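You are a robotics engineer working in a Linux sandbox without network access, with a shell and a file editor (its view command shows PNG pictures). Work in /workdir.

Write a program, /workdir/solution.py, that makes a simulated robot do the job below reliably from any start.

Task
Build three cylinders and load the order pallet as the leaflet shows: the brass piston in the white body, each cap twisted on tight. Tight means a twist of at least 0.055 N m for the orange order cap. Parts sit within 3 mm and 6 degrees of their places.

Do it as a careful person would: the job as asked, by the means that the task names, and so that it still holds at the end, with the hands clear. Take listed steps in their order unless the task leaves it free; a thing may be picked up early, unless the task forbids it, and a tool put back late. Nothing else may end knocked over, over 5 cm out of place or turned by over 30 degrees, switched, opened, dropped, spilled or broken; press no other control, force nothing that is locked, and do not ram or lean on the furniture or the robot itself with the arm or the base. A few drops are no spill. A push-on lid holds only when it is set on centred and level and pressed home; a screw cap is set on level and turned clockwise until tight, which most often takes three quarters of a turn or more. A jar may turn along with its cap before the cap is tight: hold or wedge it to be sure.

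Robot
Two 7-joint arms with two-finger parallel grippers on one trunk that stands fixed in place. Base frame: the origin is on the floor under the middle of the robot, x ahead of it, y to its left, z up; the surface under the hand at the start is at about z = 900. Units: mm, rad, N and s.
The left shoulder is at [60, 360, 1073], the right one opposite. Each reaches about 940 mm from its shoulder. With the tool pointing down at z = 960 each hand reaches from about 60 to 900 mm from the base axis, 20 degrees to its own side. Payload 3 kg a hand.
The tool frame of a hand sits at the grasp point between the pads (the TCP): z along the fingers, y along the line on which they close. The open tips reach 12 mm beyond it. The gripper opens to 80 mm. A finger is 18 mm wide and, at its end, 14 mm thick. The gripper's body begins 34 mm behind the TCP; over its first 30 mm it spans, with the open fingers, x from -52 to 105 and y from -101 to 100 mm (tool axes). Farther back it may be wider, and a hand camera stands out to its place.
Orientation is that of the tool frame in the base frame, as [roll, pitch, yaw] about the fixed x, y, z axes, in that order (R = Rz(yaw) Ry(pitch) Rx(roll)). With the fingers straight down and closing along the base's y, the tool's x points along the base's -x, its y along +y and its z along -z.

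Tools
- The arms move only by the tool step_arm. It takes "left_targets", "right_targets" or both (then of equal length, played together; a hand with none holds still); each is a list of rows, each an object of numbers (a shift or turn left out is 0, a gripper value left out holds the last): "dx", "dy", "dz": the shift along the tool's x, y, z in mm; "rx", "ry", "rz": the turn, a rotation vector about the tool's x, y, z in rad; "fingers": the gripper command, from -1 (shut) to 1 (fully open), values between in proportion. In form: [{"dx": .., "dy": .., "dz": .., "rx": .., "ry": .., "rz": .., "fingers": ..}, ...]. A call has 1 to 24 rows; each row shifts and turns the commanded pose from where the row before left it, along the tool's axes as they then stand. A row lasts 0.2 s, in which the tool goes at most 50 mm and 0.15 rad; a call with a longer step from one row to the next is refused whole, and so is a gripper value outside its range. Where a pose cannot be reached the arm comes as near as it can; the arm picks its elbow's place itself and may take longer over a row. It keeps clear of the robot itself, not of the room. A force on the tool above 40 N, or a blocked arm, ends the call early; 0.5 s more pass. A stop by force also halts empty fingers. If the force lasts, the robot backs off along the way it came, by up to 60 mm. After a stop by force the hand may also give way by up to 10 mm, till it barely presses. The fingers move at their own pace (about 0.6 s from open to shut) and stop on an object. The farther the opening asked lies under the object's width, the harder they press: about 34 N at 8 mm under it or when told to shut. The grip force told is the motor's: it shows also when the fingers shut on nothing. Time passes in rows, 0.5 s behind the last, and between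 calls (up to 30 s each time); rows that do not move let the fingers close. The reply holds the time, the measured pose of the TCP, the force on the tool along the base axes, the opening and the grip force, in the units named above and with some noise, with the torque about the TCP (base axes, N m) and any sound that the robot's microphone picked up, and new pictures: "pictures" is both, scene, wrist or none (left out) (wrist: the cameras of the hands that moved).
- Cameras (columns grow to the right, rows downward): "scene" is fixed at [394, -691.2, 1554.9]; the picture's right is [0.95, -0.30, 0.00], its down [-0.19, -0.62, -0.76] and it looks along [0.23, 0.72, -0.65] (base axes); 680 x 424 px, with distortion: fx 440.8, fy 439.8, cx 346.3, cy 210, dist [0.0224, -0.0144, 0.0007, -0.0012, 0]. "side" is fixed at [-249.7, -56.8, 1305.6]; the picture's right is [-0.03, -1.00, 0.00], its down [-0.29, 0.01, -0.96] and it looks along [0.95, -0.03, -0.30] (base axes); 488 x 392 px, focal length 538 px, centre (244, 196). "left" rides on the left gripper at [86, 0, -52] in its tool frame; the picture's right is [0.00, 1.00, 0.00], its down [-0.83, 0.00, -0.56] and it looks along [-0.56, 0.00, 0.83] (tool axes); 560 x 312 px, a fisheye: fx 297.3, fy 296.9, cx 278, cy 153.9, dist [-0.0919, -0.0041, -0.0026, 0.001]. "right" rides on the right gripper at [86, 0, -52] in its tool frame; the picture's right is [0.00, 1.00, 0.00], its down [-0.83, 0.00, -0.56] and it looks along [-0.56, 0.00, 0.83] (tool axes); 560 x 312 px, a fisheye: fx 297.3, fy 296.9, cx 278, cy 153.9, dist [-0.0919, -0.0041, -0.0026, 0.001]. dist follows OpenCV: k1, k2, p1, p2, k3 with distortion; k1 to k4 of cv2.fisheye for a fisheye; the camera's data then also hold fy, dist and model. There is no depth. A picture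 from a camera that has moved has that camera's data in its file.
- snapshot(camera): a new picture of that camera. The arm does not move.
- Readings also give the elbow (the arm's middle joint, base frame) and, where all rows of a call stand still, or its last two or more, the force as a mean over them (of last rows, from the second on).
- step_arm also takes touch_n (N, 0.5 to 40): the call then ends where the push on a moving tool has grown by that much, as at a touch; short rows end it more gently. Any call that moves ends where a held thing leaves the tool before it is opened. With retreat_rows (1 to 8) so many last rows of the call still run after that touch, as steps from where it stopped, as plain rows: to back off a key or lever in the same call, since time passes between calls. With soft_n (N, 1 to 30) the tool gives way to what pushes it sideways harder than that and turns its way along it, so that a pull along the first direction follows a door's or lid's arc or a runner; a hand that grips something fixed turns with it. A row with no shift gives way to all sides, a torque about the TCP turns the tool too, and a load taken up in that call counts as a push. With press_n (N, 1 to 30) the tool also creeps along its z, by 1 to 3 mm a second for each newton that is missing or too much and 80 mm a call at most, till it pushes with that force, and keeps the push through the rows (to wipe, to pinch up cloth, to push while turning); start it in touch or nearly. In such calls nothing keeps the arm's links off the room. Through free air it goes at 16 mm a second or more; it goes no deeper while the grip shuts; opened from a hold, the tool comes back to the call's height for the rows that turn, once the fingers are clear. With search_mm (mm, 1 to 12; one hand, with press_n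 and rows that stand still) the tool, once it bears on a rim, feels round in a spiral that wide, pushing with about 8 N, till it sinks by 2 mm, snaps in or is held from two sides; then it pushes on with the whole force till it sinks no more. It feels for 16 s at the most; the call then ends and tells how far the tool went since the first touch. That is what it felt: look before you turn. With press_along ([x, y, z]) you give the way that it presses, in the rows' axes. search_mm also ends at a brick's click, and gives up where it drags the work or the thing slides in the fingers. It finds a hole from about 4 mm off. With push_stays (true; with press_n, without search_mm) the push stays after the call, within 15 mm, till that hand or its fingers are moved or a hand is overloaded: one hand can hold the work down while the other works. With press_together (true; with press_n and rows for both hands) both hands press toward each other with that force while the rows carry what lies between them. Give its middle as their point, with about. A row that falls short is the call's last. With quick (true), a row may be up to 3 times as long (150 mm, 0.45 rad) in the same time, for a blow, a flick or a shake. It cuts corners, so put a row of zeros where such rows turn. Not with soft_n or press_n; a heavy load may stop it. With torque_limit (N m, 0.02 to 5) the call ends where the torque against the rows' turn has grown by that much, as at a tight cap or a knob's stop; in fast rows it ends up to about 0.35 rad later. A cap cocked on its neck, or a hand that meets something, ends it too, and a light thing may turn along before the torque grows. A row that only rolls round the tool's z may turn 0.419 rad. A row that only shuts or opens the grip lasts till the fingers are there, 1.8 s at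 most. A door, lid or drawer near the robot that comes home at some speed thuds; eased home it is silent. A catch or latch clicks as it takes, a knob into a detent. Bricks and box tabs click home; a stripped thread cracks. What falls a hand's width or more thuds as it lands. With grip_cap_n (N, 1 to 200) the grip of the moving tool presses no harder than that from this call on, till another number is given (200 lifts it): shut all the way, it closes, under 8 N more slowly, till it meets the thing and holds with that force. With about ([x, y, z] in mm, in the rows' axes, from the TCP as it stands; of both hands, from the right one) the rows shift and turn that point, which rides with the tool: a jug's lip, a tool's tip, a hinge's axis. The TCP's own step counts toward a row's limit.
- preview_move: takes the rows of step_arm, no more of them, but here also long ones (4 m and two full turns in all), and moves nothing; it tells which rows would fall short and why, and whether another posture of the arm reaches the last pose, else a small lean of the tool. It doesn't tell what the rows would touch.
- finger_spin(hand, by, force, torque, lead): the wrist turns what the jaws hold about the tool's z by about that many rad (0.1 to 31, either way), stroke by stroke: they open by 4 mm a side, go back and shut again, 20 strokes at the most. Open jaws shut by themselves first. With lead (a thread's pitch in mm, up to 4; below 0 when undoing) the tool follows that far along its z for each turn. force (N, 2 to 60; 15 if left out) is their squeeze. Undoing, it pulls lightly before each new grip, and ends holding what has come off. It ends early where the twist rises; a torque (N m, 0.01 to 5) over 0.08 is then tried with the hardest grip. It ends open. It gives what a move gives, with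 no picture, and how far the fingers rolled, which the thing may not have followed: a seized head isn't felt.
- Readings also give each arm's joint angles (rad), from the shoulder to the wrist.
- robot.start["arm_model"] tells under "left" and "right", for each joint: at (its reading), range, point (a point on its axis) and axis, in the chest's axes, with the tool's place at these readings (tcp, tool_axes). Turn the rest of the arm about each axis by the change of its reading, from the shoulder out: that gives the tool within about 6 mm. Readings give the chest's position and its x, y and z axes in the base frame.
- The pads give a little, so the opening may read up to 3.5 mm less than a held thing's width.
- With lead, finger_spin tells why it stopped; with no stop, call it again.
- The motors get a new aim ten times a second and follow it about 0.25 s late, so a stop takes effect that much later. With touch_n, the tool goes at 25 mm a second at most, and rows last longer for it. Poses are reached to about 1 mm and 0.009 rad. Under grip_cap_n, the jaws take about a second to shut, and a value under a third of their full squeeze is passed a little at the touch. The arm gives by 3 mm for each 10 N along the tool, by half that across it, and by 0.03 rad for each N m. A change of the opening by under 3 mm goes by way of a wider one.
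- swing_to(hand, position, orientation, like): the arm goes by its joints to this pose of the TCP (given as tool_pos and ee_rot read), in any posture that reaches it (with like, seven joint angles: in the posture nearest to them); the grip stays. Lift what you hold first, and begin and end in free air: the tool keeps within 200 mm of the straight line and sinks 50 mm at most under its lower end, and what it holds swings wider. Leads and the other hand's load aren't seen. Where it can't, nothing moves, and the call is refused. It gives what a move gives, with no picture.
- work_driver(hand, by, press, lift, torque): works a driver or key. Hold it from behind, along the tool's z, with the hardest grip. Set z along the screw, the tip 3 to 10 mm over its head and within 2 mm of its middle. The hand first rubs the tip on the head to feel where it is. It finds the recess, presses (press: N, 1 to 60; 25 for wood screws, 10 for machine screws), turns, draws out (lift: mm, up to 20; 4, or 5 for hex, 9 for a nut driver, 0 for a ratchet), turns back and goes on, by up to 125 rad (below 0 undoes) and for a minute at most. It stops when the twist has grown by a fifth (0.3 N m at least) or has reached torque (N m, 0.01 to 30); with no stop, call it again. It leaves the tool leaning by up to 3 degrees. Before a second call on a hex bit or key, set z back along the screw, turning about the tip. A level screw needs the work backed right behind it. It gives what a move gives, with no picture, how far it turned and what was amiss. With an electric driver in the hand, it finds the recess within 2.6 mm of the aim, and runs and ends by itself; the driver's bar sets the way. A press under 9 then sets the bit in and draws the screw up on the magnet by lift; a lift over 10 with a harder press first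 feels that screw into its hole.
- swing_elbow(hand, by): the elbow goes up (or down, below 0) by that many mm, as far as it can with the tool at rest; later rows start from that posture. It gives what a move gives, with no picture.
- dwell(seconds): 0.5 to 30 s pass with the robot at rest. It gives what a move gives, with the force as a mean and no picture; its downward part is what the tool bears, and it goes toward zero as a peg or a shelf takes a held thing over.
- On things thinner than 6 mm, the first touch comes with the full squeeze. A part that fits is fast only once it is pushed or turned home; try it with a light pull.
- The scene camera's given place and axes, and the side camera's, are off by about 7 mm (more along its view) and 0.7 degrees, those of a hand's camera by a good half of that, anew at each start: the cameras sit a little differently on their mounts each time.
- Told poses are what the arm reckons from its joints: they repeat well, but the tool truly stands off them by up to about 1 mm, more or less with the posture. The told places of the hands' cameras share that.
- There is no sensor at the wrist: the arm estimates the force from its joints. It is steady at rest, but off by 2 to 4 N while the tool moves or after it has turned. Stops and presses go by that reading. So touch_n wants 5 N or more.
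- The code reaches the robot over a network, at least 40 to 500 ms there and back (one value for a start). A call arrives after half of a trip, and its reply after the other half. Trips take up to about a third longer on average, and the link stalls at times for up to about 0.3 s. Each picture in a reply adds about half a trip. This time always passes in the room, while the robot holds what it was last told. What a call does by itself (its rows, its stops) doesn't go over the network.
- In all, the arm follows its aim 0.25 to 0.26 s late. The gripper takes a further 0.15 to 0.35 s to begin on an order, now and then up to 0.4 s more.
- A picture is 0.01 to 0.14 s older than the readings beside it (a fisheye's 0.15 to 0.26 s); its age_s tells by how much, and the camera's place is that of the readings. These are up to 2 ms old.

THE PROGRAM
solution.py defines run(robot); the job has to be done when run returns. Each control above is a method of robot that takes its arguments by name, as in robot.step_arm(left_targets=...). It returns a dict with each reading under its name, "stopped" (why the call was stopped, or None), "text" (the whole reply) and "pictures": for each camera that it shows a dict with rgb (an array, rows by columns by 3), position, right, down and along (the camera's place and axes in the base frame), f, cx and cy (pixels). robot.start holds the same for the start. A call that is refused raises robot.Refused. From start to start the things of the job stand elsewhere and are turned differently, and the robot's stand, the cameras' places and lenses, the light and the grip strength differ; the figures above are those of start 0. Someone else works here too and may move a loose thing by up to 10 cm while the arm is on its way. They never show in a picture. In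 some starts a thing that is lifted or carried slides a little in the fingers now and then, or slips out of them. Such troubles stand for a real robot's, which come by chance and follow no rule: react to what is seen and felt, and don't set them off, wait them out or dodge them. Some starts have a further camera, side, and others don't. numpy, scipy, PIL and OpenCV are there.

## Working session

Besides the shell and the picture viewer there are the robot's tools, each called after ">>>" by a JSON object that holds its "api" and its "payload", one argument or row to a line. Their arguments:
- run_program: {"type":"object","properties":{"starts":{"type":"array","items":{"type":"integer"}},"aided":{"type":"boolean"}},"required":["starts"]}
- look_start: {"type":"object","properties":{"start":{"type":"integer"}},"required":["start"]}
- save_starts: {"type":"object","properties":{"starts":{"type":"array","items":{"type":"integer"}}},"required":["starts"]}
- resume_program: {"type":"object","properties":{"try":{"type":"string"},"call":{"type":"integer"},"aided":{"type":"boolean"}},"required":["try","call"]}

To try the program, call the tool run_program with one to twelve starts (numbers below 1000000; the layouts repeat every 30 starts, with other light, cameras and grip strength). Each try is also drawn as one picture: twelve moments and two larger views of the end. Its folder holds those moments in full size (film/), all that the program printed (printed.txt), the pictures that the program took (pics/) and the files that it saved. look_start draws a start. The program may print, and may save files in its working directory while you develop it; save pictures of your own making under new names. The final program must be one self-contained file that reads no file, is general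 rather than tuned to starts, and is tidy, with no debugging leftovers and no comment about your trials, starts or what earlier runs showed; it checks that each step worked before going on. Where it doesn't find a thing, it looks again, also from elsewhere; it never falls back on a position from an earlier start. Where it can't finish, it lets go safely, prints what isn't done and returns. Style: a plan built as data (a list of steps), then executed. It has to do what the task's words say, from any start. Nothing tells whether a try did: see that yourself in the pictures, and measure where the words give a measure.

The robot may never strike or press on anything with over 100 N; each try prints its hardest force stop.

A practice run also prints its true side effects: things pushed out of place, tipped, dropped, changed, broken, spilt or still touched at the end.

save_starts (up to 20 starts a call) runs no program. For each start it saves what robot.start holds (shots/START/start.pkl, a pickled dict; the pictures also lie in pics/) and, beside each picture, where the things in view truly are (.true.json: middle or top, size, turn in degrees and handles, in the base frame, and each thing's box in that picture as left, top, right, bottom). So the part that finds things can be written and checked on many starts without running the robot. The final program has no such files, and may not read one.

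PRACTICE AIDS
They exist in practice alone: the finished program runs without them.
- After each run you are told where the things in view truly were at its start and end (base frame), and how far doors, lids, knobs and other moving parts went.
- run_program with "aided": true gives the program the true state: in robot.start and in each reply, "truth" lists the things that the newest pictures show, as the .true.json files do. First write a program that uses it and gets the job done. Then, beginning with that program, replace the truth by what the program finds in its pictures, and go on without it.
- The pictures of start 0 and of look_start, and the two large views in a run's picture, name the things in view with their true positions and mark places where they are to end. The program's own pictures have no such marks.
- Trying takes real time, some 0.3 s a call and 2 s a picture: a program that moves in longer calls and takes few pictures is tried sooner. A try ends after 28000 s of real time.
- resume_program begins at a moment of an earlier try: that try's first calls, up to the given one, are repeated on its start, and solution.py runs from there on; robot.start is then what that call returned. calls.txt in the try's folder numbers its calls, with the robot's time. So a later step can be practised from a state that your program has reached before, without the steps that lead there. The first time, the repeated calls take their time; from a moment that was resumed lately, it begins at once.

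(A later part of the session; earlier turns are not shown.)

```bash
cd /workdir; cat src/e_arm.py src/f_cell.py
```

```text
# ---------------------------------------------------------------- driving an arm

class Setback(Exception):
    """Something did not go as planned; the step may be tried again."""


class Gone(Setback):
    """A part is not where it was thought to be."""

    def __init__(self, part):
        super().__init__(f'the {part.name} is not where it was seen')
        self.part = part


class Fingers:
    """The fingers as something that blocks the hand camera's sight."""

    def __init__(self, tool, opening):
        self.tool, self.boxes = tool, finger_boxes(opening) + [[-0.7], [0.7]]

    def hides(self, eye, points):
        eye, points = self.tool.local(eye), self.tool.local(points)
        return np.any([box_hides(eye, points, low, high) for low, high in self.boxes], axis=0)


class Arm:
    """One arm.  Its poses are in the common frame, which differs from the told one by a small shift."""

    def __init__(self, robot, name):
        self.robot, self.name, self.reply = robot, name, robot.start
        chest = Pose(np.array(robot.start['chest position'], float), np.array(robot.start['chest axes'], float).T)
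        self.reach = Reach(chest(robot.start['arm_model'][name]['point'][0]))
        self.shift, self.mount = np.zeros(3), np.zeros(6)
        self.balance = white_balance(robot.start['pictures'][name]['rgb'])
        self.aim, self.doubt = self.tool, 1.0
        self.home = Pose(self.reach.shoulder + [340, 40 * self.reach.side, 150], fingers_down(0))

    def read(self, key):
        return np.array(self.reply[f'{self.name}_{key}'], float)

    @property
    def tool(self):
        return Pose(self.read('tool_pos') - self.shift, Rotation.from_euler('xyz', self.read('ee_rot')).as_matrix())

    @property
    def opening(self):
        return float(self.read('gripper_width'))

    def shift_frame(self, shift):
        self.shift, self.aim = self.shift + shift, self.aim.moved(-shift)

    def view(self, picture):
        view = View(picture, self.balance)
        view.told = view.told.moved(-self.shift)
        view.camera, view.tool = view.told.nudged(self.mount), self.tool
        view.blockers.append(Fingers(self.tool, self.opening))
        return view

    def rows(self, rows, **options):
        self.reply = self.robot.step_arm(**{f'{self.name}_targets': rows}, **options)
        return self.reply['stopped']

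    def follow(self, poses, opening=None, look=False, **options):
        """Goes through these poses, one a row; tells why it stopped short, if it did."""
        rows, start = [], self.aim
        for before, pose in zip([start, *poses], poses):
            step = before.inverse() @ pose
            rows.append(dict(zip(('dx', 'dy', 'dz', 'rx', 'ry', 'rz'), map(float, (*step.p, *turn_vector(step.R))))))
        rows += [{} for _ in range(1 if look or not rows else 0)]
        if opening is not None:
            rows[0]['fingers'] = float(np.clip(opening / 40 - 1, -1, 1))
        for first in range(0, len(rows), 24):
            pictures = 'wrist' if look and first + 24 >= len(rows) else 'none'
            stopped = self.rows(rows[first:first + 24], pictures=pictures, **options)
            if not stopped and 'out of reach' in self.reply['text']:
                stopped = 'out of reach'
            if stopped:
                break
        if stopped or 'press_n' in options:
            self.aim, self.doubt = self.tool, 2.0
        elif poses:
            self.reckon(poses[-1], np.linalg.norm(poses[-1].p - start.p))
        return stopped

    def reckon(self, aim, way):
        """Keeps track of the commanded pose, which is never told: the readings scatter round it."""
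        self.aim = aim
        if way > 3 and np.linalg.norm(self.read('contact_force')) < 7:
            error = aim.inverse() @ self.tool
            self.doubt += (way / 250) ** 2 + (50 if np.linalg.norm(error.p) > 2 else 0)
            gain = self.doubt / (self.doubt + 1)
            self.doubt = self.doubt * (1 - gain) + 0.02
            self.aim = aim.nudged(gain * np.concatenate([error.p, turn_vector(error.R)]))

    def go(self, goal, step=42.0, **options):
        return self.follow(self.reach.between(self.aim, goal, step), **options)

    def move(self, goal, **options):
        stopped = self.go(goal, **options)
        if stopped:
            raise Setback(stopped)

    def twist(self, angle, press, **options):
        """Turns clockwise round the vertical through the finger tips while pressing down; returns the angle."""
        about = self.aim([0, 0, FINGER_TIP])
        poses = [self.aim.turned(-a, about) for a in span(0, angle, 0.1)[1:]]
        stopped = self.follow(poses, press_n=press, press_along=(-self.aim.R[2]).tolist(), **options)
        if stopped:
            raise Setback(stopped)
        return angle

    def mean_twist(self):
        """The torque on the tool about the vertical, as a mean of several readings."""
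        readings = []
        for _ in range(8):
            self.reply = self.robot.dwell(seconds=0.5)
            readings.append(self.read('ft_torque')[2])
        return np.mean(readings)

    def grip(self, opening):
        self.follow([], opening=opening)
        return self.opening

    def look(self):
        """The picture of the last call, or a new one."""
        pictures = self.reply.get('pictures') or {}
        if self.name not in pictures or self.reply.get('looked'):
            pictures = self.robot.snapshot(camera=self.name)['pictures']
        self.reply = {**self.reply, 'looked': True}
        return self.view(pictures[self.name])

    def feel_down(self, goal, step=4.0):
        """Goes down to goal unless it meets something first; tells how far above goal it ended."""
        for _ in range(3):
            before = self.tool.p[2]
            if not self.go(goal, step, touch_n=6):
                return 0.0
            if before - self.tool.p[2] < 0.7 and self.tool.p[2] - goal.p[2] < 30:
                break
            self.aim = Pose(np.array([*goal.p[:2], self.tool.p[2]]), goal.R)
        return self.tool.p[2] - goal.p[2]

# ---------------------------------------------------------------- the work place

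TABLE = 900.0
CARRY_HEIGHT = 105.0
HEADINGS = np.radians(np.arange(0, 360, 15))
SURE = 0.6
# headings to look from and places to look at, both in the pallet's frame
SURVEYS = [
    (0.0, [(0, 260), (130, 260), (100, 20), (-30, 20), (-10, -210), (160, -230)]),
    (0.9, [(200, -240), (60, -300), (-60, -150), (90, -40), (-60, 120), (60, 200), (100, 350)]),
    (-0.9, [(200, 320), (0, 350), (80, 120), (-70, 20), (90, -40), (20, -180), (100, -330)]),
]


class Cell:
    """The two arms and all that is known of the things on the table."""

    def __init__(self, robot):
        self.robot = robot
        self.arms = [Arm(robot, 'left'), Arm(robot, 'right')]
        self.workers, self.active = [], None
        self.pallet = self.easel = self.site = None
        self.trays, self.fixtures, self.loose = [], [], []
        self.stacks = {pocket: [] for pocket in POCKETS}
        self.table = TABLE

    @property
    def loaded(self):
        return [part for stack in self.stacks.values() for part in stack]

    def things(self, *without):
        everything = [self.pallet, self.easel, *self.fixtures, *self.loose, *self.loaded]
        return [thing for thing in everything if thing is not None and thing not in without]

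    def cloud(self, *without):
        return np.vstack([np.zeros((0, 3))] + [thing.cloud for thing in self.things(*without)])

    # moving about

    def hub(self, arm, pose, height):
        """A place near pose where the hand can turn freely: nearer the shoulder, and in front of the leaflet."""
        out = (pose.p - arm.reach.shoulder) * [1, 1, 0]
        point = arm.reach.shoulder + unit(out) * np.clip(np.linalg.norm(out), 400, 620)
        if self.site is not None:
            point = self.site(np.minimum(self.site.local(point), [10, math.inf, math.inf]))
        return Pose(np.array([*point[:2], height]), pose.R)

    def route(self, arm, goal):
        """Poses that lead to goal: up, across at a safe height, and down."""
        start, cloud, reach, best = arm.aim, self.cloud(), arm.reach, (-math.inf, None)
        if gap(start.p, goal.p) < 5 and np.linalg.norm(turn_vector(start.R.T @ goal.R)) < 0.05:
            return reach.between(start, goal)
        low = self.table + CARRY_HEIGHT
        a, b = (pose.at_height(max(pose.p[2], low)) for pose in (start, goal))
        ways = [[]]
        for height in (max(a.p[2], b.p[2]), low + 90):
            near, far = self.hub(arm, a, height), self.hub(arm, b, height)
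            ways += [[far], [near], [near, far], [near, Pose(near.p, far.R)], [Pose(far.p, near.R), far]]
        for way in ways:
            stations = [a, *way, b]
            across = [pose for p, q in zip(stations, stations[1:]) for pose in reach.between(p, q)]
            rolls = [reach.posture(pose)[4] for pose in (a, *across)]
            room = min([reach.clearance(pose, 60, cloud, self.table) for pose in across[:-1]], default=40)
            merit = min(room, 15) - 20 * sum(reach.strain(pose) == math.inf for pose in across[:-1])
            merit -= 100 * (np.abs(np.diff(rolls)).max(initial=0) > 1)
            if merit > best[0]:
                up = reach.between(start, a) if a.p[2] > start.p[2] + 0.5 else []
                best = merit, up + across + (reach.between(b, goal) if b.p[2] > goal.p[2] + 0.5 else [])
            if merit >= 15:
                break
        return best[1]

    def travel(self, arm, goal, opening=None, look=False):
        if self.active is not arm:
            for other in self.arms:
                if other is not arm:
                    self.park(other)
            self.active = arm
        for _ in range(2):
            stopped = arm.follow(self.route(arm, goal), opening=opening, look=look)
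            if not stopped and np.linalg.norm(arm.tool.p - goal.p) < 3:
                return
            if stopped and stopped != 'out of reach':
                raise Setback(stopped)
            if stopped:
                self.swing(arm, self.hub(arm, goal, self.table + CARRY_HEIGHT + 90))
        raise Setback('the arm did not get there')

    def swing(self, arm, goal):
        """Gets an arm that is stuck at a joint's limit into another posture."""
        arm.go(arm.tool.at_height(max(arm.tool.p[2], goal.p[2])))
        try:
            arm.reply = self.robot.swing_to(hand=arm.name, position=(goal.p + arm.shift).tolist(),
                                            orientation=Rotation.from_matrix(goal.R).as_euler('xyz').tolist())
        except self.robot.Refused as refusal:
            raise Setback(str(refusal))
        arm.aim, arm.doubt = arm.tool, 2.0

    def park(self, arm):
        if np.linalg.norm(arm.aim.p - arm.home.p) > 20:
            arm.follow(self.route(arm, arm.home))

    def viewpoints(self, arm, point, distance, headings, pitches):
        """The tool poses, with their strain, from which the camera sees point in its middle."""
        cloud, found = self.cloud(), []
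        for heading in headings:
            for pitch in pitches:
                R = fingers_down(heading, pitch)
                tool = Pose(point - R @ (CAMERA_PLACE + distance * CAMERA_AXIS), R)
                strain = max(arm.reach.strain(pose) for pose in (tool, tool.raised(15)))
                if strain < 1 and arm.reach.clearance(tool, 80, cloud, self.table) > 18:
                    found.append((strain, tool))
        return found

    def look_at(self, point, distance, heading):
        """A view of point from about this heading, by the arm that finds that easiest, or None."""
        options = []
        for arm in self.workers or self.arms:
            for strain, tool in self.viewpoints(arm, point, distance, heading + HEADINGS[::2], (-0.15, 0, 0.2)):
                cost = strain + abs(wrap(tool.heading - heading)) + abs(tool.R[2, 0] - 0.15)
                options.append((cost + 0.5 * (arm is not self.active), arm, tool))
        if not options:
            return None
        _, arm, tool = min(options, key=lambda option: option[0])
        self.travel(arm, tool, opening=80, look=True)
        return arm.look()

    # the pallet and the cameras

    def spot_pallet(self, view, expected):
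        """The pallet's pose as this view shows it, sought near the expected one and then anywhere."""
        blockers = self.loaded
        score, pose = search(PALLET, [expected.turned(a) for a in (-0.05, 0, 0.05)], 14, 2, [view], blockers, 3)
        if score < 0.4:
            score, pose = (pallet_guesses([view], expected.p[2]) or [(0, None)])[0]
        if score < 0.4:
            return None
        pose, share = refine(PALLET, pose, [5, 5, 5, 0.02, 0.02, 0.05], [view], blockers, (5, 3, 2))
        return pose if share > 0.5 else None

    def set_pallet(self, pose):
        """Notes where the pallet is now; its load goes along."""
        pose = flat(*pose.p, pose.heading)
        for thing in self.loaded:
            thing.pose = pose @ self.pallet.pose.inverse() @ thing.pose
        self.pallet = Thing(PALLET, pose, 'pallet')

    def find_pallet(self):
        pictures, top = self.robot.start['pictures'], self.table + PALLET_HEIGHT
        hands = [arm.view(pictures[arm.name]) for arm in self.arms if arm.name in pictures]
        fixed = [View(picture) for name, picture in pictures.items() if name in ('scene', 'side')]
        guesses = pallet_guesses(hands, top)[:2] + pallet_guesses(fixed, top)[:2]
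        guesses = [pose for score, pose in sorted(guesses, key=lambda guess: -guess[0]) if score > 0.45]
        sweep = [flat(550, y, top) for y in (0, 300, -300)]
        for guess in guesses + sweep:
            view = self.look_at(guess.p, 340 if guess in guesses else 460, guess.heading)
            pose = view and self.spot_pallet(view, guess)
            if pose:
                self.set_pallet(pose.at_height(top))
                self.site = self.pallet.pose.at_height(self.table)
                self.easel = Thing(EASEL, self.site @ flat(130, 35, 0), 'leaflet')
                return
        raise Setback('the pallet was not found')

    def calibration_poses(self, arm):
        """Reachable views of the pallet that differ as much as they can, in the order of their headings."""
        pallet, options = self.pallet.pose, []
        for distance, pitches in ((175, (0, 0.3)), (185, (-0.3,)), (270, (0,))):
            headings = pallet.heading + np.radians(np.arange(-120, 121, 30))
            options += [(distance, tool) for _, tool in self.viewpoints(arm, pallet.p, distance, headings, pitches)]
        marks = [np.array([*tool.R[:, 1], 2 * tool.R[2, 0], distance / 130]) for distance, tool in options]
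        chosen = list(range(min(1, len(options))))
        while chosen and len(chosen) < min(8, len(options)):
            chosen.append(int(np.argmax([min(np.linalg.norm(m - marks[i]) for i in chosen) for m in marks])))
        return sorted((options[i][1] for i in chosen), key=arm.reach.heading)

    def touch_pallet(self, arm):
        """The height of the pallet's plate, felt with the shut fingers."""
        pallet = self.pallet.pose
        poses = [Pose(pallet([8, 0, FINGER_TIP]), fingers_down(pallet.heading + heading)) for heading in HEADINGS]
        tool = min(poses, key=lambda pose: arm.reach.strain(pose.raised(60)) + abs(wrap(pose.heading - pallet.heading)))
        if arm.reach.strain(tool.raised(60)) == math.inf:
            return None
        self.travel(arm, tool.raised(14), opening=0)
        short = arm.feel_down(tool.raised(-9), 2)
        height = arm.tool.p[2] - FINGER_TIP
        arm.go(tool.raised(40))
        return height if 1 < short < 17 else None

    def calibrate(self, arm):
        """Finds how this arm's camera sits on its mount; returns the pallet's pose as this arm tells it."""
        seen = []
        for tool in self.calibration_poses(arm):
            self.travel(arm, tool, opening=80, look=True)
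            view = arm.look()
            pose = self.spot_pallet(view, self.pallet.pose)
            if pose is None:
                continue
            if gap(pose.p, self.pallet.pose.p) > 18 or abs(wrap(pose.heading - self.pallet.pose.heading)) > 0.1:
                self.set_pallet(pose.at_height(self.pallet.pose.p[2]))
                raise Setback('the pallet has moved')
            seen.append((view, find_edges(PALLET, pose, view, self.loaded, 2)))
        if len(seen) < 4:
            return None
        felt = self.touch_pallet(arm)
        start = self.pallet.pose.at_height(felt or self.pallet.pose.p[2])

        def errors(x):
            return np.concatenate([misses(view, start.nudged(x[:6]), marks, view.told.nudged(x[6:]))
                                   for view, marks in seen])

        x, spread = np.zeros(12), np.array([5, 5, 0 if felt else 1, 0, 0, 0.03, 3, 3, 3, 0.01, 0.01, 0.01])
        for scale in (20, 3, 0.7):
            x = solve(errors, x, spread, scale)
        if np.median(np.abs(errors(x))) > 0.8:
            raise Setback('the views of the pallet disagree')
        arm.mount = x[6:]
        return start.nudged(x[:6])

    def set_up(self):
        """Calibrates each arm that reaches the pallet, and brings both into one frame."""
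        nearest = sorted(self.arms, key=lambda arm: gap(arm.reach.shoulder, self.pallet.pose.p))
        for arm in nearest:
            if arm in self.workers or self.workers and gap(arm.reach.shoulder, self.pallet.pose.p) > 800:
                continue
            pose = self.calibrate(arm)
            if pose is None:
                continue
            if self.workers:
                arm.shift_frame(pose.p - self.pallet.pose.p)
            else:
                self.set_pallet(pose)
                self.table = pose.p[2] - PALLET_HEIGHT
                self.site = self.pallet.pose.at_height(self.table)
            self.workers.append(arm)
        if not self.workers:
            raise Setback('no camera could be calibrated')

    def scan(self, places, heading=0.0):
        views = [self.look_at(self.site([x, y, 0]), 290, self.site.heading + heading) for x, y in places]
        return [view for view in views if view is not None]

    def find_fixtures(self, views):
        """Finds the leaflet, the trays and the key set, which the hand has to keep clear of."""
        def near(shape, x, y, radius):
            return locate(shape, self.site @ flat(x, y, 0), radius, 0.12, views, [self.pallet])

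        self.easel = near(EASEL, 140, 35, 55) or self.easel
        self.trays = [tray for tray in (near(PARTS_TRAY, 10, -205, 40), near(BODY_TRAY, 10, 170, 40)) if tray]
        self.fixtures = [thing for thing in (*self.trays, near(KEY_SET, 115, 55, 40)) if thing]

    def floor(self, points):
        """The height of what lies under these points: table, tray or pallet."""
        z = np.full(np.shape(points)[:-1], self.table)
        for tray in self.trays:
            z = np.where((np.abs(tray.pose.local(points)[..., :2]) < tray.shape.half).all(-1), z + TRAY_FLOOR, z)
        local = self.pallet.pose.local(points)[..., :2]
        z = np.where((np.abs(local) < [55, 83]).all(-1), self.pallet.pose.p[2], z)
        pocket = np.linalg.norm(np.abs(local) - POCKETS['green'], axis=-1) < POCKET_RADIUS - 6
        return z - POCKET_DEPTH * pocket

    def grounded(self, point):
        return np.array([*point[:2], float(self.floor(point))])

    def match(self, name, point, views, radius=8):
        """The part of this kind that best explains the views near point: upright if it can be, else fallen."""
        shape, ground = KINDS[name].shape, self.grounded(point)
        blockers = [self.pallet, self.easel, *self.fixtures, *self.loaded]
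        views = sorted((view for view in views if view.sees(ground[None] + UP * shape.height / 2, blockers)[0]),
                       key=lambda view: np.linalg.norm(view.camera.p - ground))[:3]
        score, pose = search(shape, [resting(shape, ground, UP)], radius, 1.6, views, blockers)
        if 0.12 < score < 0.8:
            poses = [resting(shape, ground, axis) for axis in fallen_axes(shape)]
            other, fallen = search(shape, poses, 6, 2, views, blockers)
            other, fallen = search(shape, [fallen.turned(a, fallen(UP * shape.height / 2)) for a in (-0.17, 0, 0.17)],
                                   1, 1, views, blockers)
            if other > score + 0.08:
                score, pose = other, fallen
        score, pose = search(shape, [pose], 1, 0.5, views, blockers)
        return Thing(shape, pose, name, score)

    def find_parts(self, views, names, on_pallet=False):
        """All loose parts of these kinds that the views show, the surest first."""
        points = plane(self.site, np.arange(-150, 330, 2), np.arange(-420, 460, 2))
        points[..., 2] = self.floor(points) + 9
        spots = {name: [] for name in names}
        for view in views:
            pixels = view.project(points)
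            way = points - view.camera.p
            clear = view.shows(pixels) & (np.linalg.norm(way, axis=2) < np.minimum(-1.9 * way[..., 2], 430))
            clear[clear] = view.sees(points[clear], [self.pallet, self.easel, *self.fixtures, *self.loaded])
            if not on_pallet:
                clear &= points[..., 2] < self.table + 20
            for name in names:
                shape = KINDS[name].shape
                image = sample(salience(view, shape.tone), pixels) * clear
                for spot in peaks(image, shape.radius / 3, int(shape.radius) | 1, 0.1, 10):
                    if all(gap(points[spot], other) > 5 for other in spots[name]):
                        spots[name].append(points[spot])
        found = [self.match(name, spot, views) for name in names for spot in spots[name]]
        parts = []
        for part in sorted(found, key=lambda part: -part.score):
            if part.score > 0.3 and self.has_room(part, [*parts, *self.loose, *self.loaded]):
                parts.append(part)
        return parts

    def has_room(self, part, others):
        """Whether a part can be there at all, with the other things where they are."""
        boxes = [box_distance(thing.pose.local(part.middle), *box)
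                 for thing in (self.easel, *self.fixtures) for box in thing.shape.boxes]
        return min(boxes) > 3 and all(gap(part.middle, other.middle) > 0.6 * (part.shape.radius + other.shape.radius)
                                      for other in others)

    def missing(self, needed):
        return needed - Counter(part.name for part in (*self.loose, *self.loaded))

    def add_parts(self, views, needed, least, on_pallet):
        for part in self.find_parts(views, list(self.missing(needed)), on_pallet):
            if part.score > least and self.missing(needed)[part.name]:
                self.loose.append(part)

    def survey(self, needed):
        """Finds the loose parts anew, from more and more places as long as one is missing."""
        self.loose, views = [], []
        for heading, places in SURVEYS:
            views += self.scan(places, heading)
            if len(self.fixtures) < 3:
                self.find_fixtures(views)
            self.add_parts(views, needed, SURE, bool(self.loaded))
            if not self.missing(needed):
                return
        self.add_parts(views, needed, 0, True)

    def seek(self, needed, near):
        """Looks for missing parts round a point, and then everywhere."""
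        views = []
        for heading in (0, 0.9, -0.9):
            views += self.scan([self.site.local(near)[:2]], heading)
            self.add_parts(views, needed, SURE, True)
            if not self.missing(needed):
                return
        self.survey(needed)
```

```bash
cd /workdir; cat src/g_hands.py src/h_job.py src/z_dev.py exp/full.py
```

```text
# ---------------------------------------------------------------- choosing grasps

FINE_HEADINGS = np.radians(np.arange(0, 360, 10))
PITCHES = (0, 0.1, -0.1, 0.2, -0.2, 0.3, -0.3, 0.4, -0.4)
STEEP_PITCHES = (0.5, -0.5, -0.6, -0.7, -0.85)
RIGHTING_LEAN = 0.62


@dataclass
class Grasp:
    cost: float
    arm: Arm = None
    part: Thing = None
    grip: Pose = None  # the tool in the part's frame
    opening: float = 0.0


NO_GRASP = Grasp(math.inf)


def finger_drop(R):
    """How far the lowest corner of the finger tips lies under the TCP."""
    return -FINGER_TIP * R[2, 2] + FINGER_HALF * abs(R[2, 0])


def standing_grip(name, heading, pitch):
    R = fingers_down(heading, pitch)
    return Pose(UP * KINDS[name].hold - FINGER_TIP * R[:, 2], R)


def lying_grips(part, pitch):
    """Grips across a fallen part, from the side from which the hand can then swing it upright."""
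    axis, floor = part.pose.axis, part.cloud[:, 2].min()
    R = fingers_down(math.atan2(axis[1], axis[0]) + math.pi * (pitch > 0), pitch)
    point = part.pose(UP * KINDS[part.name].lying_hold)
    beyond = np.clip((point[2] - floor - 0.8 - FINGER_HALF * abs(R[2, 0])) / -R[2, 2], 0, 5)
    return [part.pose.inverse() @ Pose(point - (FINGER_TIP - beyond) * R[:, 2], R)]


def upright_pitch(held):
    """The pitch of the hand at which a held part stands upright."""
    return math.atan2(-held.axis[0], -held.axis[2])


class Planner(Cell):
    """Chooses how to take parts and where to turn the hand."""

    def rate(self, arm, tool, opening, cloud, limit=math.inf):
        """How awkward a pose is: 0 if it is easy, inf if it cannot be taken or is worse than limit."""
        cost = arm.reach.strain(tool)
        if cost < limit:
            cost = max(cost, arm.reach.strain(tool.at_height(self.table + CARRY_HEIGHT)))
        if cost >= limit:
            return math.inf
        room = arm.reach.clearance(tool, opening, cloud, self.table)
        return cost + 0.4 * max(0, 8 - room) if room > 1.2 else math.inf

    def turning(self, tool):
        return 0.05 * abs(wrap(tool.heading - self.site.heading))

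    def best_grasp(self, arm, part, grips):
        best, cloud, blockers, width = NO_GRASP, self.cloud(part), self.things(part), KINDS[part.name].width
        for grip in grips:
            tool = part.pose @ grip
            for opening, cost in ((width + 14, self.turning(tool)), (width + 6, self.turning(tool) + 0.8)):
                cost += self.rate(arm, tool, opening, cloud, best.cost - cost)
                if cost < best.cost:
                    eye = tool.raised(40)(CAMERA_PLACE)
                    cost += 1.5 * any(thing.hides(eye, part.middle[None])[0] for thing in blockers)
                if cost < best.cost:
                    best = Grasp(cost, arm, part, grip, opening)
        return best

    def best_setting(self, arm, name, tools, cloud):
        """The cost of the easiest of these poses for letting a part go, and that pose."""
        best = math.inf, None
        for tool in tools:
            cost = self.turning(tool)
            cost += self.rate(arm, tool, KINDS[name].width + 9, cloud, best[0] - cost)
            if cost < best[0]:
                best = cost, tool
        return best

    def mouth(self, pocket):
        """The middle of the opening that the next part goes into."""
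        stack = self.stacks[pocket]
        return stack[0].pose(UP * stack[0].shape.height) if stack else self.pallet.pose([*POCKETS[pocket], 0])

    def pocket_setting(self, arm, name, held, pocket):
        goal = self.mouth(pocket) - UP * KINDS[name].entered
        tools = [flat(*goal, heading) @ held.inverse() for heading in HEADINGS]
        return self.best_setting(arm, name, tools, self.cloud(*self.stacks[pocket]))

    def direct_grasp(self, part, pocket):
        """The grasp with which one arm can best take a part straight to its place."""
        best = NO_GRASP
        for pitch in PITCHES if part.pose.lean < 0.5 else ():
            for arm in self.workers:
                extra = 5 * abs(pitch) + 0.3 * (arm is not self.active)
                if extra < best.cost:
                    extra += self.pocket_setting(arm, part.name, standing_grip(part.name, 0, pitch).inverse(), pocket)[0]
                if extra < best.cost:
                    grasp = self.best_grasp(arm, part, [standing_grip(part.name, h, pitch) for h in FINE_HEADINGS])
                    grasp = replace(grasp, cost=grasp.cost + extra)
                    best = min(best, grasp, key=lambda grasp: grasp.cost)
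        return best

    def free_spots(self, *without):
        """Places on the trays' floors, the roomiest first."""
        cloud = self.cloud(*without)
        cloud = cloud[cloud[:, 2] < self.table + 60]
        spots = [spot for tray in self.trays for spot in
                 tray.pose(grid(*(span(32 - half, half - 32, 22) for half in tray.shape.half), [TRAY_FLOOR]))]
        rooms = [np.linalg.norm(cloud[:, :2] - spot[:2], axis=1).min() for spot in spots]
        return [spots[i] for i in np.argsort(rooms)[::-1] if rooms[i] > 26]

    def tray_setting(self, arm, name, held, spot, cloud):
        """How best to let a held part go at spot, so nearly upright that it comes to stand."""
        shape, upright, best = KINDS[name].shape, upright_pitch(held), (math.inf, None)
        for pitch in sorted({float(np.clip(upright, -0.85 + k, 0.5 - k)) for k in (0, 0.1, 0.2)},
                            key=lambda pitch: abs(pitch - upright)):
            lean, tools = abs(pitch - upright), []
            for heading in HEADINGS if lean < RIGHTING_LEAN and best[1] is None else ():
                tool = Pose(np.zeros(3), fingers_down(heading, pitch))
                part = tool @ held
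                lift = max(-part(shape.cloud)[:, 2].min(), finger_drop(tool.R) + 0.8)
                tools.append(tool.moved(spot - part.p * [1, 1, 0] + UP * lift))
            cost, tool = self.best_setting(arm, name, tools, cloud)
            best = min(best, (cost + 5 * lean, tool), key=lambda option: option[0])
        return best

    def relay_grasp(self, part):
        """The grasp with which a part can best be taken to a tray, and stood up there if it has fallen."""
        best, spots, cloud = NO_GRASP, self.free_spots(part), self.cloud(part)
        for pitch in PITCHES + STEEP_PITCHES:
            for arm in self.workers:
                standing = part.pose.lean < 0.5
                grips = [standing_grip(part.name, h, pitch) for h in FINE_HEADINGS] if standing else lying_grips(part, pitch)
                grasp = self.best_grasp(arm, part, grips) if abs(pitch) < best.cost else NO_GRASP
                if grasp.cost + abs(pitch) < best.cost:
                    costs = (self.tray_setting(arm, part.name, grasp.grip.inverse(), spot, cloud)[0] for spot in spots)
                    cost = next((cost for cost in costs if cost < math.inf), math.inf)
                    best = min(best, replace(grasp, cost=grasp.cost + abs(pitch) + cost), key=lambda grasp: grasp.cost)
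        return best

    def best_stroke(self, cap):
        """The arm, the first tool pose and the angle of the best clockwise turn of a cap."""
        cloud, best = self.cloud(*next(stack for stack in self.stacks.values() if cap in stack)), (math.inf,)
        step = FINE_HEADINGS[1]
        for pitch in PITCHES[:5]:
            for arm in self.workers:
                extra = 8 * abs(pitch) + 0.3 * (arm is not self.active)
                if extra >= best[0]:
                    continue
                tools = [Pose(cap.pose.p) @ standing_grip('cap', -heading, pitch) for heading in FINE_HEADINGS]
                costs = 2 * [self.rate(arm, tool, 52, cloud) for tool in tools]
                for first, tool in enumerate(tools):
                    for count in (8, 12, 16, 20):
                        cost = extra + max(costs[first:first + count + 1]) + (20 - count) / 16 + self.turning(tool)
                        if cost < best[0]:
                            best = cost, arm, tool, count * step
        if best[0] == math.inf:
            raise Setback('the cap is out of reach')
        return best[1:]


# ---------------------------------------------------------------- handling the parts

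HIGH_LOOK = 75.0
CAP_FLANGE, CAP_GRIP = 4.3, 3.0
LOCKING_TURN, TIGHT = 1.2, 0.055


class Hands(Planner):
    """Picks parts up, sets them down and twists the caps."""

    def __init__(self, robot):
        super().__init__(robot)
        self.held = None  # the part in the active hand, with its pose in the tool frame

    def measure(self, part, views, radius):
        """Corrects a loose part's pose from close views; tells whether the part is there."""
        shape, blockers, lying = part.shape, self.things(part), part.pose.lean > 0.5
        score, pose = search(shape, [part.pose], radius, 1, views, blockers, 2.5)
        if part.name == 'cap' and not lying:
            pose, _ = refine(shape, pose, [3, 3, 2, 0.1, 0.1, 0], views, blockers, (5, 3, 2))
            pose = self.settle(shape, pose if pose.lean > 0.07 else Pose(pose.p))
        frame = Pose(pose(UP * shape.height / 2))
        pose, share = refine(shape, pose, [3, 3, 0.5, 0, 0, 0.2 * lying], views, blockers, (5, 3, 2), frame)
        if score < 0.3 or share < 0.4:
            return False
        part.pose, part.score = pose, share
        return True

    def settle(self, shape, pose):
        """The pose moved up or down so that the part rests on what is under it."""
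        points = pose(shape.cloud)
        lowest = points[points[:, 2].argmin()] if pose.lean > 0.01 else pose.p
        return pose.raised(float(self.floor(lowest)) - lowest[2])

    def pick(self, grasp):
        """Looks at the part twice on the way down, grips it and checks its width."""
        arm, part, kind = grasp.arm, grasp.part, KINDS[grasp.part.name]
        self.travel(arm, (part.pose @ grasp.grip).raised(HIGH_LOOK), opening=grasp.opening + 20, look=True)
        views = [arm.look()]
        if not self.measure(part, views, 7):
            raise Gone(part)
        tool = part.pose @ grasp.grip
        if self.rate(arm, tool, grasp.opening, self.cloud(part)) == math.inf:
            raise Setback(f'the {part.name} has to be gripped in another way')
        over = part.cloud[:, 2].max() + finger_drop(tool.R) - tool.p[2] + 8
        arm.move(tool.raised(over + 8), opening=grasp.opening, look=True)
        views.append(arm.look())
        if not self.measure(part, views, 2):
            raise Gone(part)
        tool = part.pose @ grasp.grip
        arm.move(tool.raised(over))
        if arm.feel_down(tool) > 2:
            raise Gone(part)
        held = Thing(part.shape, arm.tool.inverse() @ part.pose, part.name)
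        if abs(arm.grip(0) + 1 - kind.width) > 3:
            arm.grip(grasp.opening)
            raise Gone(part)
        self.loose.remove(part)
        self.held = held

    def measure_held(self, view):
        """Corrects the held part's pose in the hand from a picture; returns the part as it is in the room."""
        held = self.held
        if self.active.opening < KINDS[held.name].width - 4:
            raise Setback(f'the {held.name} has slipped out')
        frame = view.tool.nudged([0, 0, FINGER_TIP - 3, 0, 0, 0])
        pose, held.score = refine(held.shape, view.tool @ held.pose, [1.5, 0.7, 0.6, 0.005, 0.02, 0], [view],
                                  (), (6, 3, 2), frame)
        held.pose = view.tool.inverse() @ pose
        return Thing(held.shape, pose)

    def measure_mouth(self, pocket, view, *blockers):
        """Corrects the poses of the pallet and of the body in this pocket from a close view."""
        pose, share = refine(PALLET, self.pallet.pose, [2, 2, 1, 0, 0, 0.02], [view], [*self.loaded, *blockers], (6, 3, 2))
        if share < 0.45:
            raise Setback('the pallet is not where it was')
        self.set_pallet(pose)
        self.pallet.score = share
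        if self.stacks[pocket]:
            body, *inside = self.stacks[pocket]
            others = [part for part in self.loaded if part is not body and (part not in inside or part.name == 'cap')]
            seat = self.pallet.pose @ flat(*POCKETS[pocket], -POCKET_DEPTH)
            body.pose, body.score = refine(body.shape, seat, [0.6, 0.6, 0, 0, 0, 0], [view],
                                           [self.pallet, *others, *blockers])

    def place(self, pocket):
        """Lowers the held part into the pocket, or into the body that stands there, and lets go."""
        arm, name, kind = self.active, self.held.name, KINDS[self.held.name]
        _, tool = self.pocket_setting(arm, name, self.held.pose, pocket)
        if tool is None:
            raise Setback('its place cannot be reached')
        heading = (tool @ self.held.pose).heading

        def over(height):
            return flat(*self.mouth(pocket), heading).raised(height) @ self.held.pose.inverse()

        for height, way in ((24, partial(self.travel, arm)), (10, arm.move)):
            way(over(height), look=True)
            view = arm.look()
            self.measure_mouth(pocket, view, self.measure_held(view))
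        arm.move(over(5))
        depth = kind.sink + 1.5
        if name != 'cap':
            depth = min(depth, over(0).p[2] - finger_drop(over(0).R) - self.mouth(pocket)[2] - 1)
        if depth - arm.feel_down(over(-depth), 2) < kind.entered:
            arm.follow([], press_n=8, search_mm=3, press_along=(-arm.tool.R[2]).tolist())
        self.stacks[pocket].append(Thing(kind.shape, Pose(self.mouth(pocket) - UP * kind.sink), name))
        return self.let_go()

    def let_go(self):
        """Opens the hand, lifts it and looks at what it left."""
        arm, self.held = self.active, None
        arm.grip(arm.opening + 10)
        arm.move(arm.tool.raised(50), look=True)
        return arm.look()

    def put_down(self, pocket=None):
        """Stands the held part on a tray, where it can best be taken on to pocket."""
        arm, held, cloud, options = self.active, self.held, self.cloud(), []
        for spot in self.free_spots():
            cost, tool = self.tray_setting(arm, held.name, held.pose, spot, cloud)
            if tool is not None:
                part = Thing(held.shape, Pose(spot), held.name)
                options.append((cost + (min(self.direct_grasp(part, pocket).cost, 20) if pocket else 0), tool, part))
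            if options and options[-1][0] < 1.5 or len(options) > 8 and min(o[0] for o in options) < 20:
                break
        if not options:
            raise Setback('there is no room on the trays')
        _, tool, part = min(options, key=lambda option: option[0])
        self.travel(arm, tool.raised(14))
        arm.feel_down(tool.raised(-0.3), 2)
        view = self.let_go()
        self.loose.append(self.match(part.name, part.pose.p, [view], 12))

    def grip_cap(self, pocket):
        """Feels the height of a cap that lies on its body and grips its rim.

        Returns the arm, how far it can turn, and how far the cap stands above its seat.
        """
        body, cap = self.stacks[pocket][0], self.stacks[pocket][-1]
        arm, tool, stroke = self.best_stroke(cap)
        self.travel(arm, tool.raised(40), opening=60, look=True)
        view = arm.look()
        self.measure_mouth(pocket, view)
        seat = self.mouth(pocket) + UP * CAP_FLANGE
        grip = Pose(cap.pose.p).inverse() @ tool
        cap.pose = Pose(self.mouth(pocket) - UP * KINDS['cap'].sink)
        tool = cap.pose @ grip
        tool = tool.at_height(seat[2] + finger_drop(tool.R))
        arm.move(tool.raised(12), opening=0)
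        raised = arm.feel_down(tool.raised(-3), 2) - 3
        if not -2 < raised < 6.5:
            raise Setback('the cap does not lie flat on its body')
        arm.move(tool.raised(raised + 8), opening=54, look=True)
        view = arm.look()
        pose, cap.score = refine(cap.shape, cap.pose.raised(raised), [1, 1, 0.2, 0, 0, 0], [view], [body])
        tool = (pose @ grip).at_height(seat[2] + raised - CAP_GRIP - FINGER_TIP * tool.R[2, 2])
        if arm.feel_down(tool, 3) > 1 or abs(arm.grip(0) + 1 - KINDS['cap'].width) > 3:
            raise Setback('the cap could not be gripped')
        return arm, stroke, raised

    def tighten(self, pocket, press):
        """One clockwise stroke on a cap: lightly till it drops between the lugs, then pressed till it locks.

        Returns the twist that it held at the end.
        """
        arm, stroke, raised = self.grip_cap(pocket)
        seat = arm.tool.p[2] - raised
        while arm.tool.p[2] > seat + 2 and stroke > 0.1:
            stroke -= arm.twist(0.2, 5)
        twist = 0.0
        if arm.tool.p[2] < seat + 2 and stroke > LOCKING_TURN:
            arm.twist(LOCKING_TURN, press, push_stays=True)
            twist = arm.mean_twist()
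            arm.grip(54)
            twist -= arm.mean_twist()
        arm.grip(54)
        arm.aim = arm.tool
        arm.move(arm.tool.raised(50), look=True)
        arm.look()
        return twist

# ---------------------------------------------------------------- the job

@dataclass(frozen=True)
class Step:
    action: str
    part: str
    pocket: str

    def __str__(self):
        return f'{self.action} the {self.part} ({self.pocket} pocket)'


CYLINDERS = {'blue': 'red piston', 'white': 'brass piston', 'green': 'red piston'}
PLAN = [
    *(Step('load', f'{colour} body', colour) for colour in CYLINDERS),
    *(Step('load', piston, colour) for colour, piston in CYLINDERS.items()),
    *(Step('load', 'spring', colour) for colour in CYLINDERS),
    *(Step(action, 'cap', colour) for colour in CYLINDERS for action in ('load', 'tighten')),
    Step('load', 'data carrier', 'carrier'),
]
NEEDED = Counter(step.part for step in PLAN if step.action == 'load')
ATTEMPTS = 7


class Job:
    """Carries out the plan, step by step."""

    def __init__(self, robot):
        self.cell = Hands(robot)

    def prepare(self):
        self.cell.find_pallet()
        self.cell.set_up()
        self.cell.survey(NEEDED)

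    def load(self, step, attempt):
        cell = self.cell
        parts = [part for part in cell.loose if part.name == step.part]
        if not parts:
            cell.survey(NEEDED)
            raise Setback(f'no {step.part} is in sight')
        grasp = min((cell.direct_grasp(part, step.pocket) for part in parts), key=lambda grasp: grasp.cost)
        if grasp.cost > 6:
            relay = min((cell.relay_grasp(part) for part in parts), key=lambda grasp: grasp.cost)
            if relay.cost + 2 < grasp.cost:
                cell.pick(relay)
                cell.put_down(step.pocket)
                return False
        if grasp is NO_GRASP:
            cell.survey(NEEDED)
            raise Setback(f'the {step.part} cannot be gripped')
        cell.pick(grasp)
        cell.place(step.pocket)
        return True

    def tighten(self, step, attempt):
        return self.cell.tighten(step.pocket, min(30, 20 + 3 * attempt)) > 1.3 * TIGHT

    def recover(self, setback):
        """Gets the hand empty and clear, and finds again what was lost."""
        cell, arm = self.cell, self.cell.active
        near = setback.part.pose.p if isinstance(setback, Gone) else arm.tool.p
        if isinstance(setback, Gone):
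            cell.loose.remove(setback.part)
        if cell.held is not None and arm.opening > KINDS[cell.held.name].width - 4:
            cell.put_down()
        cell.held = None
        if cell.missing(NEEDED):
            cell.seek(NEEDED, near)

    def persist(self, step):
        """Tries a step until it has worked; tells whether it did."""
        setback = None
        for attempt in range(ATTEMPTS):
            try:
                if setback is not None:
                    self.recover(setback)
                setback = None
                if getattr(self, step.action)(step, attempt):
                    return True
            except Setback as trouble:
                setback = trouble
                print(f'setback, {step}: {setback}')
        return False

    def carry_out(self):
        self.prepare()
        failed = []
        for step in PLAN:
            if any(other.pocket == step.pocket for other in failed) or not self.persist(step):
                failed.append(step)
        for arm in self.cell.arms:
            self.cell.park(arm)
        print('not done: ' + '; '.join(map(str, failed)) if failed else 'done')


def run(robot):
    Job(robot).carry_out()

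# ---- development only
import pickle, time, sys
np.set_printoptions(precision=2, suppress=True, linewidth=170)
class Logged:
    def __init__(s, robot):
        s.r = robot; s.start = robot.start; s.Refused = robot.Refused; s.log = []; s.last = robot.start
        for h in ('left','right'):
            if h not in s.start['pictures']: s.start['pictures'][h]=robot.snapshot(camera=h)['pictures'][h]
    def __getattr__(s, name):
        def call(**k):
            r = getattr(s.r, name)(**k)
            if 'clock' in r and 'left_tool_pos' in r: s.last = r
            e = {a: b for a, b in r.items() if a != 'pictures'}
            e['pictures'] = {c: {a: b for a, b in p.items() if a != 'rgb'} for c, p in (r.get('pictures') or {}).items()}
            s.log.append((name, k, e))
            if r.get('stopped'): print('   #%d stopped: %s' % (len(s.log), r['stopped'][:110]))
            return r
        return call
VIEWS = []
_view = Arm.view
def _logged_view(self, picture):
    v = _view(self, picture)
    f = sys._getframe(2); names = []
    while f and len(names) < 3: names.append(f.f_code.co_name); f = f.f_back
    v.index = len(VIEWS)
    VIEWS.append(dict(png=cv2.imencode('.png', picture['rgb'])[1], pic={a: b for a, b in picture.items() if a != 'rgb'}, arm=self.name, mount=self.mount.copy(), shift=self.shift.copy(),
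                      tool=(self.tool.p, self.tool.R), opening=self.opening, tag=names, call=len(self.robot.log), balance=self.balance, truth=self.robot.last.get('truth')))
    return v
Arm.view = _logged_view
def dump(robot, **extra):
    pickle.dump(dict(log=robot.log, views=VIEWS, **extra), open('log.pkl', 'wb'))
    print('\n' * 3000)
def _truth(robot):
    T=robot.last.get('truth') or []; return (T['things'] if isinstance(T,dict) else T)
def _near(robot,p,r=25):
    return ' | '.join('%s %s y%d t%d z%s'%(t['name'].split()[0],[int(v) for v in t['centre'][:2]],t['yaw'],t['tilt'],[int(v) for v in t['foot_top_z']]) for t in _truth(robot) if t['size'][0]<45 and gap(t['centre'],p)<r)
def trace(cls,name,after=None,before=None):
    f=getattr(cls,name)
    def g(s,*a,**k):
        R=s.robot
        if before: print('#%d t%.0f %s>'%(len(R.log),R.last['clock'],name),before(s,*a,**k))
        t0=time.process_time()
        try: r=f(s,*a,**k)
        except Setback as e:
            print('#%d   %s raised %s'%(len(R.log),name,str(e)[:80])); raise
        if after: print('#%d   %s:'%(len(R.log),name),after(s,r,*a,**k))
        return r
    setattr(cls,name,g)
def _tl(s,t): return 'h%d p%.2f'%(math.degrees(wrap(t.heading-s.site.heading)),-t.R[2,0])
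def _held(s): return 'held %s ax %s sh%.2f'%(s.held.pose.p,s.held.pose.axis[:2]*57.3,s.held.score)
trace(Cell,'set_up',lambda s,r:[(a.name,a.mount[:3],np.degrees(a.mount[3:]),a.shift) for a in s.workers]+[s.pallet.pose.p])
trace(Cell,'survey',lambda s,r,n:[(p.name,round(float(p.score),2),*map(int,s.site.local(p.middle)[:2]))+(('L',) if p.pose.lean>.5 else ()) for p in s.loose])
trace(Cell,'seek',lambda s,r,*a:[(p.name,round(float(p.score),2),*map(int,s.site.local(p.middle)[:2]))+(('L',) if p.pose.lean>.5 else ()) for p in s.loose[-1:]])
trace(Hands,'pick',lambda s,r,g:'w%.1f '%g.arm.opening+_held(s),lambda s,g:'%s %s at %s cost %.1f %s open %.0f'%(g.arm.name,g.part.name,s.site.local(g.part.pose.p),g.cost,_tl(s,g.part.pose@g.grip),g.opening))
trace(Hands,'measure',lambda s,r,p,v,rad:'v%d %s %s lean %.0f sh%.2f  T %s'%(v[-1].index,r,p.pose.p,math.degrees(p.pose.lean),p.score,_near(s.robot,p.pose.p)))
trace(Hands,'measure_held',lambda s,r,v:'v%d '%v.index+_held(s)+' w%.1f'%s.active.opening)
trace(Hands,'measure_mouth',lambda s,r,k,v,*b:'v%d pallet %s %.2f sh%.2f'%(v.index,s.pallet.pose.p,math.degrees(s.pallet.pose.heading),s.pallet.score)+(' body %s sh%.2f'%(s.pallet.pose.local(s.stacks[k][0].pose.p)[:2]-POCKETS[k],s.stacks[k][0].score) if s.stacks[k] else '')+' '+_tl(s,v.tool))
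trace(Hands,'place',lambda s,r,k:'v%d T %s'%(r.index,_near(s.robot,s.mouth(k))))
trace(Hands,'put_down',lambda s,r,*a:'%s %s lean %.1f sc %.2f'%(s.loose[-1].name,s.site.local(s.loose[-1].pose.p),s.loose[-1].pose.lean,s.loose[-1].score))
trace(Hands,'grip_cap',lambda s,r,k:'%s stroke %.1f raised %.1f w%.1f %s T %s'%(r[0].name,r[1],r[2],r[0].opening,_tl(s,r[0].tool),_near(s.robot,s.mouth(k))))
trace(Hands,'tighten',lambda s,r,k,p:'twist %.3f T %s'%(r,_near(s.robot,s.mouth(k))))
trace(Arm,'feel_down',lambda s,r,g,*a:'short %.1f err %s F %s'%(r,(s.tool.p-g.p)[:2],s.read('contact_force')))
trace(Arm,'twist',lambda s,r,a,p,**k:'%.1f z %.1f Tz %.2f'%(a,s.tool.p[2],s.read('ft_torque')[2]))
_rows=Arm.rows
def rows(s,r,**k):
    x=_rows(s,r,**k)
    if 'search_mm' in k: print('#%d   SEARCH'%len(s.robot.log),[l for l in s.reply['text'].split('\n') if not l.startswith(('left','right','chest','clock'))])
    return x
Arm.rows=rows
def run(robot):
    import traceback
    robot=Logged(robot); job=Job(robot)
    try: job.carry_out()
    except Exception: print(traceback.format_exc())
    print('END t',robot.last['clock'],len(robot.log))
    c=job.cell
    dump(robot,site=c.site and (c.site.p,c.site.R))
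```

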